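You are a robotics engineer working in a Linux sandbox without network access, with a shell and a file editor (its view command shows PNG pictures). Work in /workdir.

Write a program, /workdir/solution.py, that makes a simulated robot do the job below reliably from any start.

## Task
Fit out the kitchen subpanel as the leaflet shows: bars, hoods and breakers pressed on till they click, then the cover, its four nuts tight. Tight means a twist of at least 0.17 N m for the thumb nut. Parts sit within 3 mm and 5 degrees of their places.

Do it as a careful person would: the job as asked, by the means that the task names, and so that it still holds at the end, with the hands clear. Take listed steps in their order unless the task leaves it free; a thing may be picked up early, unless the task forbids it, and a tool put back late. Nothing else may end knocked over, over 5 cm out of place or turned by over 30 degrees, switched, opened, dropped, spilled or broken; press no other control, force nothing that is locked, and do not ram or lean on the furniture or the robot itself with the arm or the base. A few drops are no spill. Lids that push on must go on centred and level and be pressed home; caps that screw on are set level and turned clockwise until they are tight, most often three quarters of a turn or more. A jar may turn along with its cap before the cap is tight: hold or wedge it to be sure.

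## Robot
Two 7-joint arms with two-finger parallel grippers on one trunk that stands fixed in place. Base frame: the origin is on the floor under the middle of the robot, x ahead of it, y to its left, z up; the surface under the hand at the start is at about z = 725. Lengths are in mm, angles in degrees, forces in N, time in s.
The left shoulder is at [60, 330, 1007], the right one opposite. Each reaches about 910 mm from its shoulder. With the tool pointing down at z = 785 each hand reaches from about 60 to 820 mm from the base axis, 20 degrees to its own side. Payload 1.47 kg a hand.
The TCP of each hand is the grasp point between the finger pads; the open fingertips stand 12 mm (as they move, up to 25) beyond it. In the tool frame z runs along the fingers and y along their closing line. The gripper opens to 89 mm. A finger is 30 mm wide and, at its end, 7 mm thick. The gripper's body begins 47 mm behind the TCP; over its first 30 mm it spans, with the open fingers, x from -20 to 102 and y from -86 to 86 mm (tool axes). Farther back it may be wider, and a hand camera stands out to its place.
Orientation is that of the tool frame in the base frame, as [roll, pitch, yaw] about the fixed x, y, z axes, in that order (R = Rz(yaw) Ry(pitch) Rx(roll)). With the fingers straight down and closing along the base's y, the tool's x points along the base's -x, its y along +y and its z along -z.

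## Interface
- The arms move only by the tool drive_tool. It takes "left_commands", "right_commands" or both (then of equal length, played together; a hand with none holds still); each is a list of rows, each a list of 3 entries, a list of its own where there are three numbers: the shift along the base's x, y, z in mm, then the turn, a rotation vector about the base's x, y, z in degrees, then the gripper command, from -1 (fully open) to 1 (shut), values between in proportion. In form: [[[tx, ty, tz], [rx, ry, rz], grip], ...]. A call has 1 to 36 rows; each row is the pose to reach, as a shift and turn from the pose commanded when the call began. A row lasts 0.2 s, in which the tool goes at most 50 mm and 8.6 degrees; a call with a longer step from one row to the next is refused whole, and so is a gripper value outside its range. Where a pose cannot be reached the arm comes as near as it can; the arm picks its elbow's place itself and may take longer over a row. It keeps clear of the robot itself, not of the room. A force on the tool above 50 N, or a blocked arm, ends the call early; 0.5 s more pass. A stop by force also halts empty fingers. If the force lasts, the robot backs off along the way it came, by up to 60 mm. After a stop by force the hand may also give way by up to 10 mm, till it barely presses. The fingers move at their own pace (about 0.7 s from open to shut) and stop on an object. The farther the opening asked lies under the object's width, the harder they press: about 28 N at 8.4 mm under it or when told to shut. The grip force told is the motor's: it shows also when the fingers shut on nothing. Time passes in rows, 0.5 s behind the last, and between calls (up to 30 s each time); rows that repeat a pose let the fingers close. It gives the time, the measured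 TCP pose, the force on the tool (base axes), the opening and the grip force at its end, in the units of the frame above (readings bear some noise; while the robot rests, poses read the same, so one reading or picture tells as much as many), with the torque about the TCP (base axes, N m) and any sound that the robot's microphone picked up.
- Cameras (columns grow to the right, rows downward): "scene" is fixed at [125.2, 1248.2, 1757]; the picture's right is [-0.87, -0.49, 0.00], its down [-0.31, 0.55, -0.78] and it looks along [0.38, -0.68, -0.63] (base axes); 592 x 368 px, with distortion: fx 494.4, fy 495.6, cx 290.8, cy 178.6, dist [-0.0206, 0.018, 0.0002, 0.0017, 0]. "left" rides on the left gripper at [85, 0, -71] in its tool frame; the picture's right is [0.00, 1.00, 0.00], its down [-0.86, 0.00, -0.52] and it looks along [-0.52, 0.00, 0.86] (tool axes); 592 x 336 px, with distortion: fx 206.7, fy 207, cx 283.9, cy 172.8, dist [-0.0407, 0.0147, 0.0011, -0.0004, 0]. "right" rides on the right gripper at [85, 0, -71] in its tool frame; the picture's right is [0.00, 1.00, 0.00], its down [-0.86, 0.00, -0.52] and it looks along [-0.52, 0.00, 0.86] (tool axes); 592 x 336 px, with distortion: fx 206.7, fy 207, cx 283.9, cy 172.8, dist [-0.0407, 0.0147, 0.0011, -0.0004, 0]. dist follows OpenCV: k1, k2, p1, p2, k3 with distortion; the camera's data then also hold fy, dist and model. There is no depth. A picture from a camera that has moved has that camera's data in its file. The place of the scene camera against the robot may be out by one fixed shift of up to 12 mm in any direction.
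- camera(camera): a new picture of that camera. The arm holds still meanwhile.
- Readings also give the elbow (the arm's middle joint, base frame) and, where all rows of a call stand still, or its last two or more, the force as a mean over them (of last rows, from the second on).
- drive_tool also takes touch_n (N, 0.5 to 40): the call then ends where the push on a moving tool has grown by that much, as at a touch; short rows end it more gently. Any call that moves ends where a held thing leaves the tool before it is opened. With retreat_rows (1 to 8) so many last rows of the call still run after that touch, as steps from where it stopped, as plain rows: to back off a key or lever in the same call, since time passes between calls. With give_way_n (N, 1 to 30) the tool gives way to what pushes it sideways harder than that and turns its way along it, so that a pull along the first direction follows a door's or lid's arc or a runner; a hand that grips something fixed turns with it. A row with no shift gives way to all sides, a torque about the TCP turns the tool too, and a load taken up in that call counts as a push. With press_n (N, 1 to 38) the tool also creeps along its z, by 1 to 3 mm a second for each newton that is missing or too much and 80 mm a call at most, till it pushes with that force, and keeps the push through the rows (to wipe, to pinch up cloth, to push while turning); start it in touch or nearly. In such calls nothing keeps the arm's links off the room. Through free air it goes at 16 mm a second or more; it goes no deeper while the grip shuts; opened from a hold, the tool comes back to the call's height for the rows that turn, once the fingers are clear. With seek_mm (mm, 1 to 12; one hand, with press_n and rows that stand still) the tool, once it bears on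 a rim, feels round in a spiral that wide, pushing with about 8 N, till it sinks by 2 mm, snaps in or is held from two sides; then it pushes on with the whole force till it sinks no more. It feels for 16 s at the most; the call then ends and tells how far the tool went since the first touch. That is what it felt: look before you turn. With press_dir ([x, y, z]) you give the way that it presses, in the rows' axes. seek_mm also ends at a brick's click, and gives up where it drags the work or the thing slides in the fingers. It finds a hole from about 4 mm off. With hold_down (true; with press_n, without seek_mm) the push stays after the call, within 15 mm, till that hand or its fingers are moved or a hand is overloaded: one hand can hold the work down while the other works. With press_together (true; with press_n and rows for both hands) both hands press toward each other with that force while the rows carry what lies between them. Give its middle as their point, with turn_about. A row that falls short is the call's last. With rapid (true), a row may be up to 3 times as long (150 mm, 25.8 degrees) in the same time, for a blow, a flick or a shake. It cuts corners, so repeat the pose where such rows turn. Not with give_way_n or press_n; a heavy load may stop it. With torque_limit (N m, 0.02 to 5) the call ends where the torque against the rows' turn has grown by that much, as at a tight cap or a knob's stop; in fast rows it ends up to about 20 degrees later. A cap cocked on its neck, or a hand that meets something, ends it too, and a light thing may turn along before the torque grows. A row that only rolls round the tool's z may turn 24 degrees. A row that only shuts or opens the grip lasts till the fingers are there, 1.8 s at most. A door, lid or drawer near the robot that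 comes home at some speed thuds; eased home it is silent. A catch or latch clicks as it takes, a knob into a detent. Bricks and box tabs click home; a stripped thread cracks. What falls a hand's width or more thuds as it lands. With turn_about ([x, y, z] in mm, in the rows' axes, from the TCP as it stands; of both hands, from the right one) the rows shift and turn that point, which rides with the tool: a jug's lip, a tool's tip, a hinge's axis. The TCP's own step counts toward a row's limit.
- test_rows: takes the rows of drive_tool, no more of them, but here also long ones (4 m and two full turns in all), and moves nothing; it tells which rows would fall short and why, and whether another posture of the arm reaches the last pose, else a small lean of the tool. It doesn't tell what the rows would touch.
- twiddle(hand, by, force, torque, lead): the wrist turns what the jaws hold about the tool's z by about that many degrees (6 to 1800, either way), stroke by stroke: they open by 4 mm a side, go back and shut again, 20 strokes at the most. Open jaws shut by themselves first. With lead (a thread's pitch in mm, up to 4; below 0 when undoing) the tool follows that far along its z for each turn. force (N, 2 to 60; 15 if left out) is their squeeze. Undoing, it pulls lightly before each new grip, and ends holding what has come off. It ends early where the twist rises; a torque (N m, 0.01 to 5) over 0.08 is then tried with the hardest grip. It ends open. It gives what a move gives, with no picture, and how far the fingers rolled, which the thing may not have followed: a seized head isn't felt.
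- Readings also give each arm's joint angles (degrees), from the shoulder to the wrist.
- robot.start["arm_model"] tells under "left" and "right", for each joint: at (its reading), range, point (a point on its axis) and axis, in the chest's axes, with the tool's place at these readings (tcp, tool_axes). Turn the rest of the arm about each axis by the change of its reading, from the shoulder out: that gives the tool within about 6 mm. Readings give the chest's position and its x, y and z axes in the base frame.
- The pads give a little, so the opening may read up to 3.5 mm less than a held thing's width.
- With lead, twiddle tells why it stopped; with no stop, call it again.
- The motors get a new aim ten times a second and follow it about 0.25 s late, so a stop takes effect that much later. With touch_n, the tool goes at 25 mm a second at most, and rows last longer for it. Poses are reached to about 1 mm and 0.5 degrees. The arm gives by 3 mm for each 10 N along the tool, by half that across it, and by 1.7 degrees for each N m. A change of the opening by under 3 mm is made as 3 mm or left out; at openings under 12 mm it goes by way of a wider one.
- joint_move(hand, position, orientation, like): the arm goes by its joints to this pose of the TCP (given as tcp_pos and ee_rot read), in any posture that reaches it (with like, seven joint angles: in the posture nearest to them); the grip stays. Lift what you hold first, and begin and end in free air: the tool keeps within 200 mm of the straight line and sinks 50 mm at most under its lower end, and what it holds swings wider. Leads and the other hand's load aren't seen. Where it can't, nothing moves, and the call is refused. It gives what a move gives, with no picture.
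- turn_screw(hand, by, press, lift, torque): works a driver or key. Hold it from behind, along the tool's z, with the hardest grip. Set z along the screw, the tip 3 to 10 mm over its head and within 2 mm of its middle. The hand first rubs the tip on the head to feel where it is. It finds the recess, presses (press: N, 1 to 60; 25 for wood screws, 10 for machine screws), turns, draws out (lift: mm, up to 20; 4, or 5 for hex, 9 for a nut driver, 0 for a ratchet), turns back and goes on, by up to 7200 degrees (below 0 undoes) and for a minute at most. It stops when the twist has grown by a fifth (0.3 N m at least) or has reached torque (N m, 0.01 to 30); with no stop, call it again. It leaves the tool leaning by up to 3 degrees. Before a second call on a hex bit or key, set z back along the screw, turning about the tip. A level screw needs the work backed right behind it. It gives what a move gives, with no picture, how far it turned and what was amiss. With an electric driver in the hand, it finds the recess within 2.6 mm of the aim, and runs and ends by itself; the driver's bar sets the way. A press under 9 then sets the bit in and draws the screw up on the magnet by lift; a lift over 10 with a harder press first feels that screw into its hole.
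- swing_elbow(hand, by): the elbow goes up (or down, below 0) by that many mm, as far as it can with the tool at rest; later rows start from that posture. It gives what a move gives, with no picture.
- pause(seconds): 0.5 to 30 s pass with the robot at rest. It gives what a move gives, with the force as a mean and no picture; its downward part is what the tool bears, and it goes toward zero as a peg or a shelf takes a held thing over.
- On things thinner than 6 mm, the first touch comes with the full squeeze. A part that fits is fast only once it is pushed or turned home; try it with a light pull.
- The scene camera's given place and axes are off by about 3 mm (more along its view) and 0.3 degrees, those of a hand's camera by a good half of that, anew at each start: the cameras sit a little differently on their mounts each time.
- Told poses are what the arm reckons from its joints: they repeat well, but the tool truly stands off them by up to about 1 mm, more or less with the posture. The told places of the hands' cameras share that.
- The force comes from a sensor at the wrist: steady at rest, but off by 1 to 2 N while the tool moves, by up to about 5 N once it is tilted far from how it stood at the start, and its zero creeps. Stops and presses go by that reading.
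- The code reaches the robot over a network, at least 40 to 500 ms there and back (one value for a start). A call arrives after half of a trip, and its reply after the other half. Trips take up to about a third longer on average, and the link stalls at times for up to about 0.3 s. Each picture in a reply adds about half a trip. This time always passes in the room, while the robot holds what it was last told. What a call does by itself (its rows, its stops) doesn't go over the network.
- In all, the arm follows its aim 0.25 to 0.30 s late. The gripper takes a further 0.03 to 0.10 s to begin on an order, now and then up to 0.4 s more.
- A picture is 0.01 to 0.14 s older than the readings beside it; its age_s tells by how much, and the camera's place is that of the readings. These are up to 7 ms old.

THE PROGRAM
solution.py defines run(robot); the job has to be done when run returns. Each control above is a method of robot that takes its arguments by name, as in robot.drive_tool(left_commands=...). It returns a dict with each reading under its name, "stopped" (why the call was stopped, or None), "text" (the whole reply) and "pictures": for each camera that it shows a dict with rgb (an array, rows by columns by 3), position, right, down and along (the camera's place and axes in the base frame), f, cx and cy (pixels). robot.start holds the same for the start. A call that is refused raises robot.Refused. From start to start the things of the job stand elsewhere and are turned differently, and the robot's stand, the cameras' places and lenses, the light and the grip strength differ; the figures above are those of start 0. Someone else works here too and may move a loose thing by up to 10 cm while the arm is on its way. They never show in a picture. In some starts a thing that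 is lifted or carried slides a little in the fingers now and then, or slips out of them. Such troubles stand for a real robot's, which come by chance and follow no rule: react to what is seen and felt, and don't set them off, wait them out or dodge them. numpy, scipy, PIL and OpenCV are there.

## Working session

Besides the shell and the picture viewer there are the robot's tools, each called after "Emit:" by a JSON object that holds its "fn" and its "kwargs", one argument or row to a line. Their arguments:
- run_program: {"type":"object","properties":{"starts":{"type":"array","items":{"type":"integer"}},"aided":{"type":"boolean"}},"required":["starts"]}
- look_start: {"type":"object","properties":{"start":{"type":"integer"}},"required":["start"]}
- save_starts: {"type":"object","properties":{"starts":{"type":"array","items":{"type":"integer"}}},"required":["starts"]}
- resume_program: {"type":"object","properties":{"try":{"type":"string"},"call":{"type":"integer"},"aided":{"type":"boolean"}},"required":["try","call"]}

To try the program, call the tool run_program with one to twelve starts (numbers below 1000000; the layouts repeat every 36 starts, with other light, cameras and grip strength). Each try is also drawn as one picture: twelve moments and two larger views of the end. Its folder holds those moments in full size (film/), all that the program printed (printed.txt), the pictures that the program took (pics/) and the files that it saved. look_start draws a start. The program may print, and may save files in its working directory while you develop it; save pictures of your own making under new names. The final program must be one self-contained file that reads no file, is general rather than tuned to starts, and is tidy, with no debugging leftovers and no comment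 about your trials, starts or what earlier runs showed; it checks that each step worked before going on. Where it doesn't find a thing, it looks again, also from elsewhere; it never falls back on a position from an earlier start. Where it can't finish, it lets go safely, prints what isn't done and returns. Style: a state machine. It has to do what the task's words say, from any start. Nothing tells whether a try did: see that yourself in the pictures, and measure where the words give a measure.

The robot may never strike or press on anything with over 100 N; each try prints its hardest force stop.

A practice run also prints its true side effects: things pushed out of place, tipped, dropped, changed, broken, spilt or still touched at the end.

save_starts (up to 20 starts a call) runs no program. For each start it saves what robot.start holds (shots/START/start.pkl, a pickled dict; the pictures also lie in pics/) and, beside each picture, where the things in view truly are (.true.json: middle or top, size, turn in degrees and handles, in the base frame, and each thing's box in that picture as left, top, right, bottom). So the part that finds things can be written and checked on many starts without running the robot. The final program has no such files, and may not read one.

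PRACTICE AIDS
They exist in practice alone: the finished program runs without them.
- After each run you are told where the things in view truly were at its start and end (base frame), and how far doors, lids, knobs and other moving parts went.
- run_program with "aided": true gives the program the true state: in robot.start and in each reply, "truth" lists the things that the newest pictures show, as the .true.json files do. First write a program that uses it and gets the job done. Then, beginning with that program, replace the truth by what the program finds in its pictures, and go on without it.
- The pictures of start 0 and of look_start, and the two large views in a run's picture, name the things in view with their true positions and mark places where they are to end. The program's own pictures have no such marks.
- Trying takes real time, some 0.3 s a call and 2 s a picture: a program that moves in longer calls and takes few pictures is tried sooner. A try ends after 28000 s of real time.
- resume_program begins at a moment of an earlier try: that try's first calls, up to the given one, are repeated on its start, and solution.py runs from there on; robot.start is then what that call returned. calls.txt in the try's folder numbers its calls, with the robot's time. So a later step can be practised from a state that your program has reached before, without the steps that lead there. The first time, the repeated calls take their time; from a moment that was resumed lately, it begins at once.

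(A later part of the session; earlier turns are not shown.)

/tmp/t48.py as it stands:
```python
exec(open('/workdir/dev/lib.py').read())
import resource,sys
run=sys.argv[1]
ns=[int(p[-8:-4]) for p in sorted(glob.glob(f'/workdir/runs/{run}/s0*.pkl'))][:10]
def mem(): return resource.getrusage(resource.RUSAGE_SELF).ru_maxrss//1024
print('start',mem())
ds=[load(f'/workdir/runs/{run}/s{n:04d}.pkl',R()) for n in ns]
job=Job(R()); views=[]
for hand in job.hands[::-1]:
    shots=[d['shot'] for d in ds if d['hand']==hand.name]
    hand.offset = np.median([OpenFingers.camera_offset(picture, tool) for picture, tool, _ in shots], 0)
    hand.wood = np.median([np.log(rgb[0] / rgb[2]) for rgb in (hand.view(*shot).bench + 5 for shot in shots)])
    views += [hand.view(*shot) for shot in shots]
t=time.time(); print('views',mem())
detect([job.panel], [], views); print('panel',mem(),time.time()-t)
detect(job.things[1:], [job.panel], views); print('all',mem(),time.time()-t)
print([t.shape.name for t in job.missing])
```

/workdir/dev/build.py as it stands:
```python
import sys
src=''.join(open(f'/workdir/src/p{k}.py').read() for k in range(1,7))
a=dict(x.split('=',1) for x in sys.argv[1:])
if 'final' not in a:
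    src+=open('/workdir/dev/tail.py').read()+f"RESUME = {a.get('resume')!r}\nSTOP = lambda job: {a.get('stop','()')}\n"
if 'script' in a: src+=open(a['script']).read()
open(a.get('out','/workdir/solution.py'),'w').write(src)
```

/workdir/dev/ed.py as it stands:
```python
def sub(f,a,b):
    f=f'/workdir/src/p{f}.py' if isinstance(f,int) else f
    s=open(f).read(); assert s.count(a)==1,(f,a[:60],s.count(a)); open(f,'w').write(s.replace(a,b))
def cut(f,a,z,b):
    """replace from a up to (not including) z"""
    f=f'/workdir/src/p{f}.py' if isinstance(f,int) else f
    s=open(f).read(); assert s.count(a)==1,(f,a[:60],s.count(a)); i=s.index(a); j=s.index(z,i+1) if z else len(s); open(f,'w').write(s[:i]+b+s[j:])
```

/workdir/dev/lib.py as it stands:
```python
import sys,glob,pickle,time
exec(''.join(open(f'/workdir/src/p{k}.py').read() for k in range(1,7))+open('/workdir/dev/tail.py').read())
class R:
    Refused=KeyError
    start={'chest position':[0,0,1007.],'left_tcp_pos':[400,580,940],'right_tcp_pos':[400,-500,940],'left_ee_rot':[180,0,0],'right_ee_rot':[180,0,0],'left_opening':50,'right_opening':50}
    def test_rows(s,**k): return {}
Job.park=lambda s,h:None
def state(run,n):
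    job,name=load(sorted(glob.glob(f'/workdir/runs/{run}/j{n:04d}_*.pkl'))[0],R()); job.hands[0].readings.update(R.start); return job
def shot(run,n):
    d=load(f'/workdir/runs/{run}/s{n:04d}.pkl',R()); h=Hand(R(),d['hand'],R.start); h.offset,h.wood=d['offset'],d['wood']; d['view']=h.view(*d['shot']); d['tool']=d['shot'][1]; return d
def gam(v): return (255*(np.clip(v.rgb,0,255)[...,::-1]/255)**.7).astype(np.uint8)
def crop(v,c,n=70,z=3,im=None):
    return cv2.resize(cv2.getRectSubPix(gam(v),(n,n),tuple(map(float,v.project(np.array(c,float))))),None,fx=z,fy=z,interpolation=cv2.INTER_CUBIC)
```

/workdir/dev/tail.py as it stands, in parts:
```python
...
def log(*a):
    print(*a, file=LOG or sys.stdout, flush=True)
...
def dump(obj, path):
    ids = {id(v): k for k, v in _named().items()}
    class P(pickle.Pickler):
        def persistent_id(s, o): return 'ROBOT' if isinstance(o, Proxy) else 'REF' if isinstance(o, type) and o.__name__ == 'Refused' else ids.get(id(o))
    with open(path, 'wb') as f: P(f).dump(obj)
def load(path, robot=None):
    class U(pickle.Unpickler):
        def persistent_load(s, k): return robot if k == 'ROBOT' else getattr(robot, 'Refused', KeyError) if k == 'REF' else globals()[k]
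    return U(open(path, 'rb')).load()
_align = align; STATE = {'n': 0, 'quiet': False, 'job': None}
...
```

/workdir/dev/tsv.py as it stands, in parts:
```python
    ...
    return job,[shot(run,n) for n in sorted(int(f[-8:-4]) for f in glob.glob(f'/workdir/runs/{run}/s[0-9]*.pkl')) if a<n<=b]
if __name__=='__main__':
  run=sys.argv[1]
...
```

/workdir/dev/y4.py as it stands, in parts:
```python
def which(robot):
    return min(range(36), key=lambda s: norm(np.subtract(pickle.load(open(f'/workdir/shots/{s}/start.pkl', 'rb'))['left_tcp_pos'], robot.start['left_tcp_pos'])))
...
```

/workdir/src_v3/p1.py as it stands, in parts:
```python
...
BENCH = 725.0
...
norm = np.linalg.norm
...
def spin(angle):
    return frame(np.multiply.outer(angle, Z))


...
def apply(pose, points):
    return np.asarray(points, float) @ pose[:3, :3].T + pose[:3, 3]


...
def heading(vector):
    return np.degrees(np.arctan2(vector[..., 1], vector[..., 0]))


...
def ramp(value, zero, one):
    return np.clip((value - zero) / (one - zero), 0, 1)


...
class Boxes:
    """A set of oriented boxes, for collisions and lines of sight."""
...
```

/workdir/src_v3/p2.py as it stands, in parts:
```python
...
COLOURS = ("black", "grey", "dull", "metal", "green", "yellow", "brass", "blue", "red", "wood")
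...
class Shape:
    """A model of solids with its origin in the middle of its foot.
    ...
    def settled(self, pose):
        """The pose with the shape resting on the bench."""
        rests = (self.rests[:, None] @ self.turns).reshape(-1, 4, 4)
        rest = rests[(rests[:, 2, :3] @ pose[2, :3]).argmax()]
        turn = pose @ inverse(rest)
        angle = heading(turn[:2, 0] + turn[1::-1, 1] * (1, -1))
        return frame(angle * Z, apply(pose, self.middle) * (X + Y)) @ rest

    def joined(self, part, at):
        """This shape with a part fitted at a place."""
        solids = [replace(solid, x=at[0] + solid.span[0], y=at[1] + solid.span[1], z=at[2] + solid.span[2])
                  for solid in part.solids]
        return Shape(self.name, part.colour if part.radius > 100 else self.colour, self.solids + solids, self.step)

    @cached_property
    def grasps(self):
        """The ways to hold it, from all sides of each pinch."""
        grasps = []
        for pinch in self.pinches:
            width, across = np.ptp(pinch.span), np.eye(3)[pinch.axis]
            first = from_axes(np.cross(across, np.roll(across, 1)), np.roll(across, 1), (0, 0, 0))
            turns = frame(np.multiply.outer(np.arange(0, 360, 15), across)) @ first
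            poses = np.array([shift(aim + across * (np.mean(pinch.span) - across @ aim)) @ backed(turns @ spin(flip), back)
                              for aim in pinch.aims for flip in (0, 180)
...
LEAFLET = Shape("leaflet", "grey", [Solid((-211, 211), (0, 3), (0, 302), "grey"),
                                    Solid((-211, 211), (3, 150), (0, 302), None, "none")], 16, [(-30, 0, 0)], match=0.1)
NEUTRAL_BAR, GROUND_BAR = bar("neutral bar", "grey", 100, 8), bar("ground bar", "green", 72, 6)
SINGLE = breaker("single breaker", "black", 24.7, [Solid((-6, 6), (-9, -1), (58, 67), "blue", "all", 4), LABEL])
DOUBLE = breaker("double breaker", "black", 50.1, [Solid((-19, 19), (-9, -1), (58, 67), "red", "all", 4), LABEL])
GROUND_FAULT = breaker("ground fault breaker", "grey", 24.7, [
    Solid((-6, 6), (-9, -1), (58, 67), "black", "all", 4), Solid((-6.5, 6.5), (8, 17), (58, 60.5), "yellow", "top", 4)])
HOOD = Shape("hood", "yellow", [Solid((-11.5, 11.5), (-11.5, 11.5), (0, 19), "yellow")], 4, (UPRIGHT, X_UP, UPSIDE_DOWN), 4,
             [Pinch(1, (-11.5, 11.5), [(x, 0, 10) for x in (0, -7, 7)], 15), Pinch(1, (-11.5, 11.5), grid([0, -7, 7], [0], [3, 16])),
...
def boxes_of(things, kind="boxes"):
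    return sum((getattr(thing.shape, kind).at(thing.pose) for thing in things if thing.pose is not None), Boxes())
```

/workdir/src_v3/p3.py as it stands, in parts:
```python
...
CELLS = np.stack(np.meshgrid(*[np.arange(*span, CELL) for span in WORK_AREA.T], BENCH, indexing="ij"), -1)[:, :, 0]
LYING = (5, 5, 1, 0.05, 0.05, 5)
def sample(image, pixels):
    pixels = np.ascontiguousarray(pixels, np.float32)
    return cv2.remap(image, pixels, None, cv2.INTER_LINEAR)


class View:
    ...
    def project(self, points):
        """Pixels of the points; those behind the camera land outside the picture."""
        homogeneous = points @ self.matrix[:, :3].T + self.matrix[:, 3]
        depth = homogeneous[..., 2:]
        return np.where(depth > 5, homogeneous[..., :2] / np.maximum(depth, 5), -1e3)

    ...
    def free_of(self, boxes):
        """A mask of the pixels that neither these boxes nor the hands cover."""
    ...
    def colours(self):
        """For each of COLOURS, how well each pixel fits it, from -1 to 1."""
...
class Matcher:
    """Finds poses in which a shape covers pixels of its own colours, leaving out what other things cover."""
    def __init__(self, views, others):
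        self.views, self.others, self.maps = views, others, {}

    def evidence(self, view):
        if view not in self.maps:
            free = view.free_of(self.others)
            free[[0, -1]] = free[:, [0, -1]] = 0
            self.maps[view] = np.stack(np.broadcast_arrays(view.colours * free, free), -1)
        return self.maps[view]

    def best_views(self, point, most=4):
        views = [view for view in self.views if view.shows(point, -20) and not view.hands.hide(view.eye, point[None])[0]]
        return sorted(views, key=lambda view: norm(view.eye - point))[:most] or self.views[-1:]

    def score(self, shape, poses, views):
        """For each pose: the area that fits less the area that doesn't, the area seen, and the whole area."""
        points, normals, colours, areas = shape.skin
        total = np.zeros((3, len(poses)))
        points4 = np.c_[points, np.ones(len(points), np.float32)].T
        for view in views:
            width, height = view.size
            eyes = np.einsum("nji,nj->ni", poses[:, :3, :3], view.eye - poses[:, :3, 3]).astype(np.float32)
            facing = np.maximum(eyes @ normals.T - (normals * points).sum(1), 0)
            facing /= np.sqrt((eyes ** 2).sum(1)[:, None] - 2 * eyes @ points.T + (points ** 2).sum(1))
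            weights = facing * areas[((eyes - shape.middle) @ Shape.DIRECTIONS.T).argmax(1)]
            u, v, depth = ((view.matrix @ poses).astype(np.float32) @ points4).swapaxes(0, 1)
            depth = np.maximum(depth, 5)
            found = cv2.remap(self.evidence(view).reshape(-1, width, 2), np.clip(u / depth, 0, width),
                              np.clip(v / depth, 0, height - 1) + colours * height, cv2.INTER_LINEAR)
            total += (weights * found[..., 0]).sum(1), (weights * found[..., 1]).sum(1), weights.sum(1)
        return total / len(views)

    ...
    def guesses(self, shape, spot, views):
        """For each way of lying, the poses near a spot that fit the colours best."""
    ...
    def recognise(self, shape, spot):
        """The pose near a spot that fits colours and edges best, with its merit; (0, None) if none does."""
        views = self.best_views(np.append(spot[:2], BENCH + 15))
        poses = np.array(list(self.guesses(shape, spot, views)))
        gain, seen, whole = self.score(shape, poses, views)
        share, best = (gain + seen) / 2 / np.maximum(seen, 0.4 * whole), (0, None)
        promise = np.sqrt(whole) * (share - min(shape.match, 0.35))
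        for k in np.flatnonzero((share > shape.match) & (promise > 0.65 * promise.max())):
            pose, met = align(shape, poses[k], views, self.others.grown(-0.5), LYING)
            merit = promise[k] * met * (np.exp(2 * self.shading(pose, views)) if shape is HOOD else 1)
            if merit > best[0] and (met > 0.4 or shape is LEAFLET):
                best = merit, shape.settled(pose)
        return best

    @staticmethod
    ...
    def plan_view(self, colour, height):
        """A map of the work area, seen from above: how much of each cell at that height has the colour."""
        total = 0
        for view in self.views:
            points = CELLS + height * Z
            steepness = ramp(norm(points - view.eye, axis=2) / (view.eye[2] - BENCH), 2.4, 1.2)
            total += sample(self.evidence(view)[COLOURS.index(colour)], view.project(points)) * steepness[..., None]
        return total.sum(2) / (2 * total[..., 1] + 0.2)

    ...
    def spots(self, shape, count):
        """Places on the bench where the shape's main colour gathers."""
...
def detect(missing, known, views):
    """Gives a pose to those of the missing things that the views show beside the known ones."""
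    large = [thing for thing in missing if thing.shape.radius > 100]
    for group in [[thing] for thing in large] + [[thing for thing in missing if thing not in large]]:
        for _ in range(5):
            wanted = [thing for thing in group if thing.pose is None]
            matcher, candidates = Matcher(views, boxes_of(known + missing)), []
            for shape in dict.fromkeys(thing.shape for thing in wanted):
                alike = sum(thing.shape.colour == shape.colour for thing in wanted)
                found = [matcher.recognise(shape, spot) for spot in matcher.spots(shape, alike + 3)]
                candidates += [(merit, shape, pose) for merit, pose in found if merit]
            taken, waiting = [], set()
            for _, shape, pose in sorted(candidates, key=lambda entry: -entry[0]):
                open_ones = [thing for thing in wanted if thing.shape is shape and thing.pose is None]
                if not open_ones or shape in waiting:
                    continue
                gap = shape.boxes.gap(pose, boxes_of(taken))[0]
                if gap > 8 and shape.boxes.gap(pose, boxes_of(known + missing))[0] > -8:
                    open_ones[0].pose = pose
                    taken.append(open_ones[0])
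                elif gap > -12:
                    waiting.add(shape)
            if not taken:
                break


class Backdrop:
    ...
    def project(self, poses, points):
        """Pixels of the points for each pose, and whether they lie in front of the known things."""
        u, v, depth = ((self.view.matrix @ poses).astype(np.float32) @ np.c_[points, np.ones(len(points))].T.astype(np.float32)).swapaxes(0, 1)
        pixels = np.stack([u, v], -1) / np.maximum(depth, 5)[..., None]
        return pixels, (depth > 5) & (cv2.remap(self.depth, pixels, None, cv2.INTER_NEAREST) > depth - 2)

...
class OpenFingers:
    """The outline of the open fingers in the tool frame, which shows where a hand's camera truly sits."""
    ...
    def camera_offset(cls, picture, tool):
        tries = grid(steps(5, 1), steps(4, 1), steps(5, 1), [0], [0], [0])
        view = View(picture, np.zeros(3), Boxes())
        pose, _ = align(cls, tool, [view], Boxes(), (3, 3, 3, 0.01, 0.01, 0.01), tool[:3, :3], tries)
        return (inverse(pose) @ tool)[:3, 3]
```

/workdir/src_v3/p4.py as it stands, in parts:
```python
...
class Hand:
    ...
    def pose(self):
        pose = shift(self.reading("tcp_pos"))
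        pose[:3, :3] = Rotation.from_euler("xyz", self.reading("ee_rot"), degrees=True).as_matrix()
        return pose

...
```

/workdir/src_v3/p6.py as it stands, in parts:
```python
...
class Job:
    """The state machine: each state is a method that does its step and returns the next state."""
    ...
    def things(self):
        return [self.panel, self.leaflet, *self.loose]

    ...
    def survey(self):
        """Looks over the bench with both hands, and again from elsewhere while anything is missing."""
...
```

```bash
cd /workdir && export OMP_NUM_THREADS=1 OPENBLAS_NUM_THREADS=1; PYTHONPATH=dev python3 - <<'EOF'
from ed import *
cut(3,'    def evidence(self, view):','    def best_views','''    def free(self, view):
        if view not in self.masks:
            self.masks[view] = np.pad(view.free_of(self.others)[1:-1, 1:-1], 1)
        return self.masks[view]

''')
sub(3,'self.views, self.others, self.maps = views, others, {}','self.views, self.others, self.masks = views, others, {}')
cut(3,'''            depth = np.maximum(depth, 5)
            found = cv2.remap(self.evidence''','        return total / len(views)','''            u, v = np.clip(u / np.maximum(depth, 5), 0, width), np.clip(v / np.maximum(depth, 5), 0, height - 1)
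            seen = weights * cv2.remap(self.free(view), u, v, cv2.INTER_LINEAR)
            fits = cv2.remap(view.colours.reshape(-1, width), u, v + colours * height, cv2.INTER_LINEAR)
            total += (seen * fits).sum(1), seen.sum(1), weights.sum(1)
''')
cut(3,'''        total = 0
        for view in self.views:
            points = CELLS + height * Z''','''    @cached_property
    def on_bench''','''        fits = seen = 0
        for view in self.views:
            points = CELLS + height * Z
            steepness = ramp(norm(points - view.eye, axis=2) / (view.eye[2] - BENCH), 2.4, 1.2)
            weights = sample(self.free(view), view.project(points)) * steepness
            fits, seen = fits + weights * sample(view.colours[COLOURS.index(colour)], view.project(points)), seen + weights
        return (fits + seen) / (2 * seen + 0.2)

''')
EOF
python3 /tmp/t48.py 022_start48
cat > dev/flip.py <<'EOF'
exec(open('/workdir/dev/lib.py').read())
def first_views(run):
    ns=[int(p[-8:-4]) for p in sorted(glob.glob(f'/workdir/runs/{run}/s0*.pkl'))][:10]
    ds=[load(f'/workdir/runs/{run}/s{n:04d}.pkl',R()) for n in ns]
    job=Job(R()); views=[]
    for hand in job.hands[::-1]:
        shots=[d['shot'] for d in ds if d['hand']==hand.name]
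        hand.offset = np.median([OpenFingers.camera_offset(picture, tool) for picture, tool, _ in shots], 0)
        hand.wood = np.median([np.log(rgb[0] / rgb[2]) for rgb in (hand.view(*shot).bench + 5 for shot in shots)])
        views += [hand.view(*shot) for shot in shots]
    return job,views,ds
if __name__=='__main__':
  for run in sys.argv[1:]:
    job,views,ds=first_views(run)
    detect([job.panel], [], views); detect(job.things[1:], [job.panel], views)
    out=[]
    for t in job.things:
        if t.pose is None: out.append('MISSING '+t.shape.name); continue
        if 'breaker' in t.shape.name:
            m=Matcher(views,boxes_of(o for o in job.things if o is not t)); vs=m.best_views(t.middle)
            poses=t.pose@spin([0,180]); 
            g=m.score(t.shape,poses,vs)[0]
            per=[np.subtract(*m.score(t.shape,poses,[v])[0]).round() for v in vs]
            out.append(f"{t.shape.name[0]}{t.pose[2,:3].round().astype(int).tolist()}{g[0]-g[1]:.0f}".replace(' ','').replace('[1,0,0]',' ')+ (str(per) if g[0]-g[1]<60 else ''))
    print(run,' | '.join(out),flush=True)
EOF
(python3 dev/flip.py 021_start10{0,1,2,3,4,5,6,7} 022_start4{8,9} > /tmp/a.txt 2>&1 & python3 dev/flip.py 022_start5{0,1,2,3,4,5,6,7,8,9} > /tmp/b.txt 2>&1; wait); cat /tmp/a.txt /tmp/b.txt
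```

```text
start 90
views 122
panel 258 1.5223522186279297
all 258 10.432169437408447
[]
021_start100 MISSING leaflet | MISSING neutral bar | d 240 | g 540 | g 303 | s 92 | s 513 | s 465 | s[0,0,1]1346
021_start101 d 561 | g 506 | g 458 | s 504 | s 159 | s 571 | s 284
021_start102 d 1009 | g 186 | g 238 | s 423 | s 291 | s 662 | s 353
021_start103 d 150 | g 627 | g 327 | s 401 | s[-1,0,0]-420[np.float64(-597.0), np.float64(-168.0), np.float64(-917.0), np.float64(0.0)] | s 359 | s 426
021_start104 d 1198 | g 432 | g 336 | s 702 | s 580 | s 485 | s[0,0,1]746
021_start105 d 346 | g 273 | g 278 | s 751 | s 278 | s 277 | s 407
021_start106 d 767 | g 263 | g 482 | s 678 | s 533 | s 511 | s 381
021_start107 d 1731 | g 366 | g 561 | s 783 | s 501 | s 275 | s 323
022_start48 d 1011 | g 401 | g 355 | s 250 | s 604 | s 704 | s 816
022_start49 d 131 | g 308 | g 521 | s 662 | s 478 | s 302 | s 853
022_start50 d 571 | g 432 | g 540 | s 524 | s 598 | s 534 | s 525
022_start51 d 976 | g 362 | g 244 | s 1070 | s 278 | s 494 | s 115
022_start52 d 328 | g 548 | g 123 | s 414 | s 598 | s 565 | s 619
022_start53 d 334 | g 166 | g[0,0,1]1319 | s 348 | s 516 | s 465 | s 218
022_start54 d 776 | g 310 | g 490 | s 340 | s 256 | s 510 | s 616
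022_start55 d 703 | g 407 | g 638 | s 217 | s 139 | s 687 | s[0,0,1]1461
022_start56 d 691 | g 367 | g 331 | s 1006 | s 1104 | s 579 | s[0,0,1]1190
022_start57 d 654 | g 14[np.float64(9.0), np.float64(51.0), np.float64(-18.0)] | g[-1,0,0]-267[np.float64(-625.0), np.float64(45.0), np.float64(-441.0), np.float64(-47.0)] | s 221 | s 386 | s 509 | s 670
022_start58 d 1080 | g 353 | g 341 | s 869 | s 567 | s 759 | s 852
022_start59 d 600 | g 621 | g 128 | s 452 | s 945 | s 260 | s 510
```

```bash
cd /workdir && export OMP_NUM_THREADS=1 OPENBLAS_NUM_THREADS=1; grep -E "^(==|PLAN|!!|\[\()" runs/021_start100/log.txt | head -12 | cut -c1-700; cat > /tmp/t.py <<'EOF'
exec(open('/workdir/dev/flip.py').read().split("if __name__")[0])
job,views,ds=first_views('021_start100')
detect([job.panel], [], views)
m=Matcher(views,boxes_of([job.panel]))
for spot in m.spots(LEAFLET,4):
    vs=m.best_views(np.append(spot[:2],BENCH+15)); poses=np.array(list(m.guesses(LEAFLET,spot,vs)))
    g,s,w=m.score(LEAFLET,poses,vs); print(spot,[(apply(p,LEAFLET.middle),heading(p[:3,0]).round()) for p in poses],g,s,w,m.recognise(LEAFLET,spot)[0])
detect(job.things[1:], [job.panel], views)
print([(t.shape.name,None if t.pose is None else t.middle) for t in job.things])
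ims=[gam(v) for v in views]
cv2.imwrite('/workdir/v/t.png',np.vstack([np.hstack(ims[k:k+3]) for k in (0,3,6)]))
EOF
python3 /tmp/t.py
```

```text
== 0 survey real 0 cpu 0
[('enclosur', [715.0, 50.0, 758.0]), ('leaflet', [998.0, 40.0, 857.0]), ('neutral ', [539.0, -273.0, 734.0]), ('ground b', [512.0, 287.0, 734.0]), ('hood', [459.0, 56.0, 734.0]), ('hood', [560.0, 131.0, 734.0]), ('double b', [585.0, -381.0, 750.0]), ('ground f', [699.0, -370.0, 737.0]), ('ground f', [528.0, -74.0, 737.0]), ('single b', [752.0, -182.0, 737.0]), ('single b', [805.0, -335.0, 737.0]), ('single b', [666.0, -198.0, 737.0]), ('single b', [564.0, -187.0, 758.0]), ('cover', [720.0, 410.0, 739.0]), ('nut', [511.0, 8.0, 733.0]), ('nut', [496.0, 133.0, 733.0]), ('nut', [557.0, 18.0, 733.0]), ('nut', [880.0, -260.0, 733.0])] [array([ 1.3, -1.9, -1. ]), array([ 1.7, -0.8, -2.5])]
== 41 choose real 90 cpu 20
PLAN nut left cost 4.1 w24 at [499.9 132.6 752.9] tilt 0 up [0. 0. 1.] -> None [515.4 413.2 752.9] tilt 0 up [0. 0. 1.]
== 43 pick real 99 cpu 23
== 48 put_down real 105 cpu 23
== 53 choose real 118 cpu 23
PLAN hood right cost 4.3 w23 at [555.1 125.5 756. ] tilt 15 up [0. 0. 1.] -> None [467.5 126.  756. ] tilt 15 up [0. 0. 1.]
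== 55 pick real 121 cpu 25
== 60 put_down real 128 cpu 25
== 65 choose real 140 cpu 25
PLAN nut right cost 4.6 w24 at [507.7   6.8 752.9] tilt 0 up [0. 0. 1.] -> None [ 468.9 -168.6  752.9] tilt 0 up [0. 0. 1.]
[704. 392. 725.] [(array([688.7, 348.8, 856.5]), np.float64(-94.0)), (array([674.3, 363.2, 856.5]), np.float64(108.0))] [9873.3 3908.6] [23575.8 19541.1] [60440.2 45490.2] 72.92928800329689
[959. -19. 725.] [(array([997.7,  42.3, 856.5]), np.float64(-91.0)), (array([986.9,  34.2, 856.5]), np.float64(46.0))] [11599.1   949.3] [12702.2  1271.3] [100216.4  10003. ] 24.984935774521865
[959. 191. 725.] [(array([1031.1,  250.5,  856.5]), np.float64(36.0)), (array([998.6,  39.6, 856.5]), np.float64(-91.0))] [ 572.6 9130.2] [ 774.7 9530.6] [11117.4 95365.8] 15.885722298470546
[743. 596. 725.] [(array([772.7, 538.3, 856.5]), np.float64(75.0)), (array([801.6, 570.8, 856.5]), np.float64(-133.0))] [ 816.5 -606.4] [14971.6 26823.6] [26685.1 45841.1] 7.3901166495340185
[('enclosure', array([716.5,  49.1, 757.5])), ('leaflet', None), ('neutral bar', None), ('ground bar', array([512.2, 287.3, 734. ])), ('hood', array([458.5,  55.3, 734.5])), ('hood', array([560.3, 130.8, 734.5])), ('double breaker', array([ 584.6, -381.3,  750. ])), ('ground fault breaker', array([ 698.6, -370.5,  737.4])), ('ground fault breaker', array([528.2, -73.8, 737.4])), ('single breaker', array([ 804.4, -335.2,  737.4])), ('single breaker', array([ 665.7, -198.5,  737.3])), ('single breaker', array([ 751.6, -182.6,  737.3])), ('single breaker', array([ 563.8, -187.2,  758.5])), ('cover', array([720.2, 409.5, 739. ])), ('nut', array([510.5,   8. , 733. ])), ('nut', array([557. ,  17.4, 733. ])), ('nut', array([497.6, 132.9, 733. ])), ('nut', array([ 879.4, -259.8,  733. ]))]
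```

View /workdir/v/t.png

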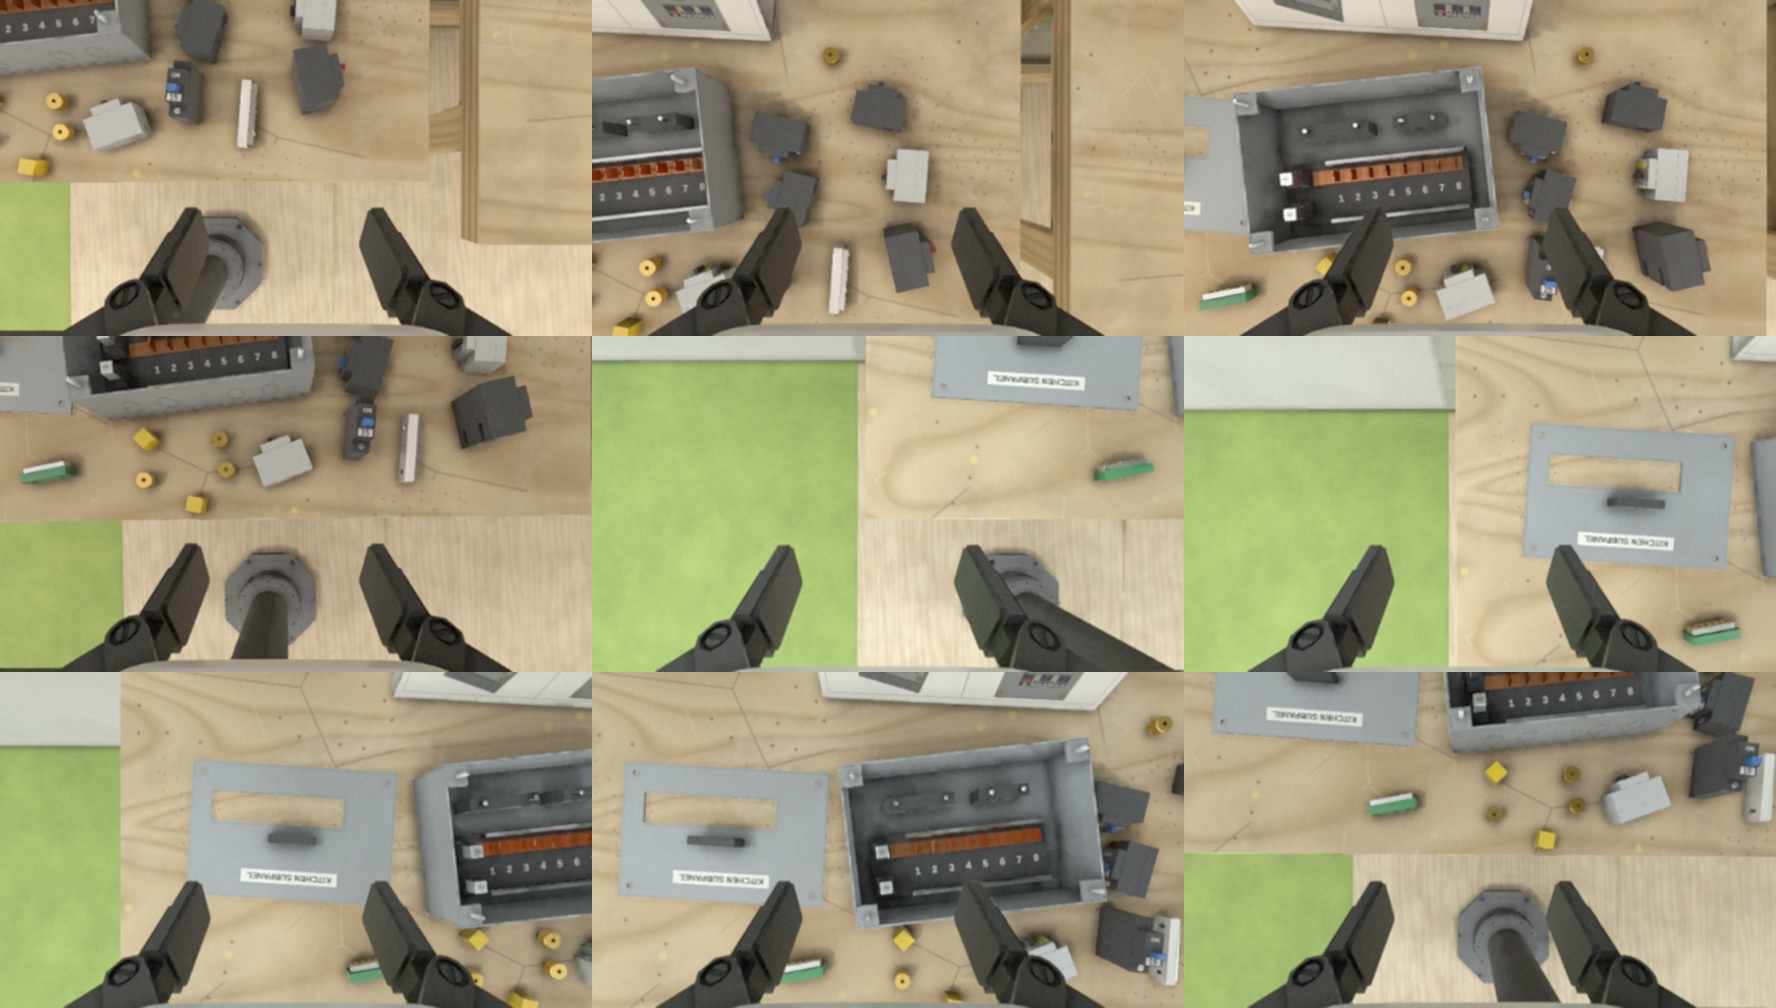

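```bash
cd /workdir && export OMP_NUM_THREADS=1 OPENBLAS_NUM_THREADS=1; PYTHONPATH=dev python3 - <<'EOF'
from ed import *
sub(3,'''    large = [thing for thing in missing if thing.shape.radius > 100]
''','''    large = sorted((thing for thing in missing if thing.shape.radius > 100), key=lambda thing: -thing.shape.match)
''')
sub(3,'elif gap > -12:','elif -12 < gap <= 8:')
sub(3,'''                best = merit, shape.settled(pose)
        return best
''','''                best = merit, self.right_way_round(shape, shape.settled(pose), views)
        return best

    def right_way_round(self, shape, pose, views, doubt=0.0):
        """A breaker's outline is the same from both ends: the colours of its controls tell which is which."""
        if shape not in BREAKERS:
            return pose
        poses = pose @ spin([0, 180])
        return poses[(self.score(shape, poses, views)[0] - (0, doubt)).argmax()]
''')
sub(2,'''HOOD = Shape("hood"''','''BREAKERS = SINGLE, DOUBLE, GROUND_FAULT
HOOD = Shape("hood"''')
EOF
cat > /tmp/t.py <<'EOF'
exec(open('/workdir/dev/flip.py').read().split("if __name__")[0])
job,views,ds=first_views('021_start100')
detect([job.panel], [], views)
detect(job.things[1:], [job.panel], views)
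print([(t.shape.name,None if t.pose is None else t.middle) for t in job.things])
m=Matcher(views,boxes_of(job.things)); S=NEUTRAL_BAR
for spot in m.spots(S,4)+[np.array([539,-273,725.])]:
    vs=m.best_views(np.append(spot[:2],BENCH+15)); poses=np.array(list(m.guesses(S,spot,vs)))
    g,s,w=m.score(S,poses,vs); print(spot,[(apply(p,S.middle),heading(p[:3,0]).round()) for p in poses],g,s,w,m.recognise(S,spot)[0],[_align(S,p,vs,Boxes(),LYING)[1] for p in poses])
print([v.bench for v in views])
cv2.imwrite('/workdir/v/t.png',np.vstack([np.hstack([crop(v,(539,-273,735),90,3) for v in views[:4]])]+[np.hstack([cv2.cvtColor(cv2.resize(cv2.getRectSubPix((v.colours[k]*127+128).astype(np.uint8),(90,90),tuple(map(float,v.project(np.array((539,-273,735.)))))),None,fx=3,fy=3),cv2.COLOR_GRAY2BGR) for v in views[:4]]) for k in (1,3)]))
EOF
python3 /tmp/t.py
```

```text
[('enclosure', array([716.5,  49.1, 757.5])), ('leaflet', array([997.8,  40.6, 856.5])), ('neutral bar', array([ 539.2, -273.1,  734. ])), ('ground bar', array([512.2, 287.3, 734. ])), ('hood', array([458.5,  55.3, 734.5])), ('hood', array([560.3, 130.8, 734.5])), ('double breaker', array([ 584.6, -381.3,  750. ])), ('ground fault breaker', array([ 698.6, -370.5,  737.4])), ('ground fault breaker', array([528.2, -73.8, 737.4])), ('single breaker', array([ 804.4, -335.2,  737.4])), ('single breaker', array([ 665.7, -198.5,  737.3])), ('single breaker', array([ 751.6, -182.6,  737.3])), ('single breaker', array([ 563.8, -187.2,  758.5])), ('cover', array([720.2, 409.5, 739. ])), ('nut', array([510.5,   8. , 733. ])), ('nut', array([557. ,  17.4, 733. ])), ('nut', array([497.6, 132.9, 733. ])), ('nut', array([ 879.4, -259.8,  733. ]))]
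[887. 680. 725.] [(array([908.6, 726.1, 735.5]), np.float64(-10.0)), (array([915.8, 754.9, 735.5]), np.float64(129.0)), (array([898.5, 749.2, 734. ]), np.float64(-38.0)), (array([907.2, 727.6, 734. ]), np.float64(169.0))] [1603.8 1768.7 1868.2 2226.9] [1662.8 1798.8 1896.6 2318. ] [1662.8 1798.8 1896.6 2318. ] 0 [np.float64(0.0375431075050757), np.float64(0.0107436675564227), np.float64(0.024708063146443526), np.float64(0.05577963697996419)]
[929. 680. 725.] [(array([908.8, 730.4, 735.5]), np.float64(175.0)), (array([908.1, 718.2, 735.5]), np.float64(-13.0)), (array([894.4, 749.2, 734. ]), np.float64(-53.0)), (array([905.9, 749.2, 734. ]), np.float64(171.0))] [1570.4 1565.  1874.2 2275.1] [1610.7 1664.4 1898.  2334.4] [1614.2 1664.4 1898.  2334.4] 0 [np.float64(0.03774599389002849), np.float64(0.06505274303902046), np.float64(0.05164050077324483), np.float64(0.03688770000670613)]
[ 380. -469.  725.] [(array([ 328.1, -467.6,  735.5]), np.float64(148.0)), (array([ 313.7, -457.5,  735.5]), np.float64(-0.0)), (array([ 356.2, -497.8,  734. ]), np.float64(77.0)), (array([ 349. , -497.1,  734. ]), np.float64(-103.0))] [-85.3 -29.6   9.8  27. ] [1948.  1917.8 1341.3 1349.6] [1948.  1917.8 1450.6 1449. ] 0 [np.float64(0.09182842592318786), np.float64(0.1783334314400175), np.float64(0.054346630207898206), np.float64(0.03943565668897671)]
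[ 905. -148.  725.] [(array([ 956.9, -156.6,  735.5]), np.float64(155.0)), (array([ 905.7, -150.9,  735.5]), np.float64(0.0)), (array([ 914.4, -116.3,  734. ]), np.float64(-92.0)), (array([ 954. , -125.7,  734. ]), np.float64(-154.0))] [  27.8 -547.4  135.5   40.1] [ 65.5 714.9 325.5  74.5] [1369.7 1398.3 1890.5 1851.4] 0 [np.float64(0.14683486245216001), np.float64(0.10997099648489934), np.float64(0.3157393691850668), np.float64(0.22050459738852202)]
[ 539. -273.  725.] [(array([ 540.4, -272.3,  735.5]), np.float64(-1.0)), (array([ 539.7, -270.1,  735.5]), np.float64(176.0)), (array([ 540.4, -273. ,  734. ]), np.float64(-2.0)), (array([ 539. , -269.4,  734. ]), np.float64(176.0))] [ 0.2 -0.3  0.   0.1] [ 3.5  0.4  0.2 11.3] [1525.8 1429.1 2165.5 2013.8] 0 [np.float64(0.30588025502354405), np.float64(0.28563436136049786), np.float64(0.6506039750258795), np.float64(0.38895248466969806)]
[array([145.8, 120. ,  83.8], dtype=float32), array([142.5, 116.6,  82.5], dtype=float32), array([150.1, 123.2,  86.2], dtype=float32), array([139.4, 113.9,  78. ], dtype=float32), array([191.1, 169.4, 126.1], dtype=float32), array([182.1, 163.1, 120.5], dtype=float32), array([166.9, 150.5, 108.7], dtype=float32), array([163.4, 144.5, 107.2], dtype=float32), array([156.2, 137.2, 100.2], dtype=float32), array([157.5, 140.7, 101.2], dtype=float32)]
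```

View /workdir/v/t.png

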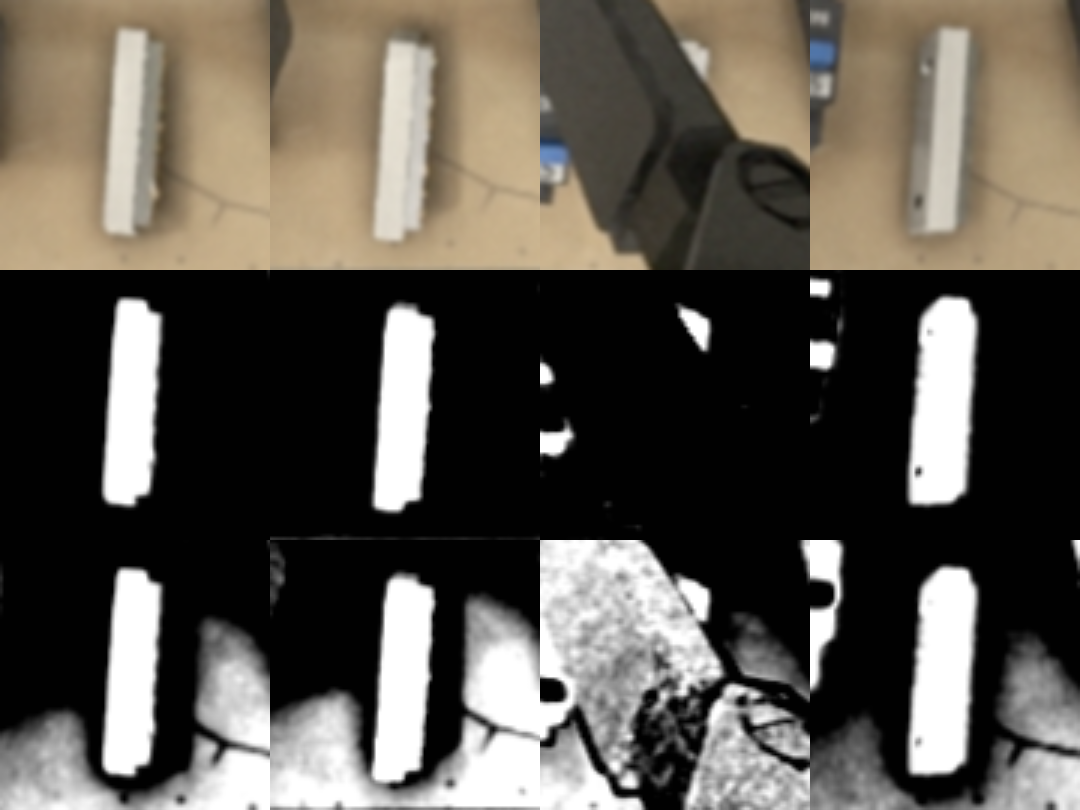

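```bash
cd /workdir && cat > dev/y6.py <<'EOF'

def experiment(job, state):
    job.survey(); dump((job, 'choose'), 'first.pkl'); print('missing', len(job.missing), 'n', job.hands[0].robot.n)
    return None
EOF
python3 dev/build.py script=dev/y6.py
```

```text
(no output)
```

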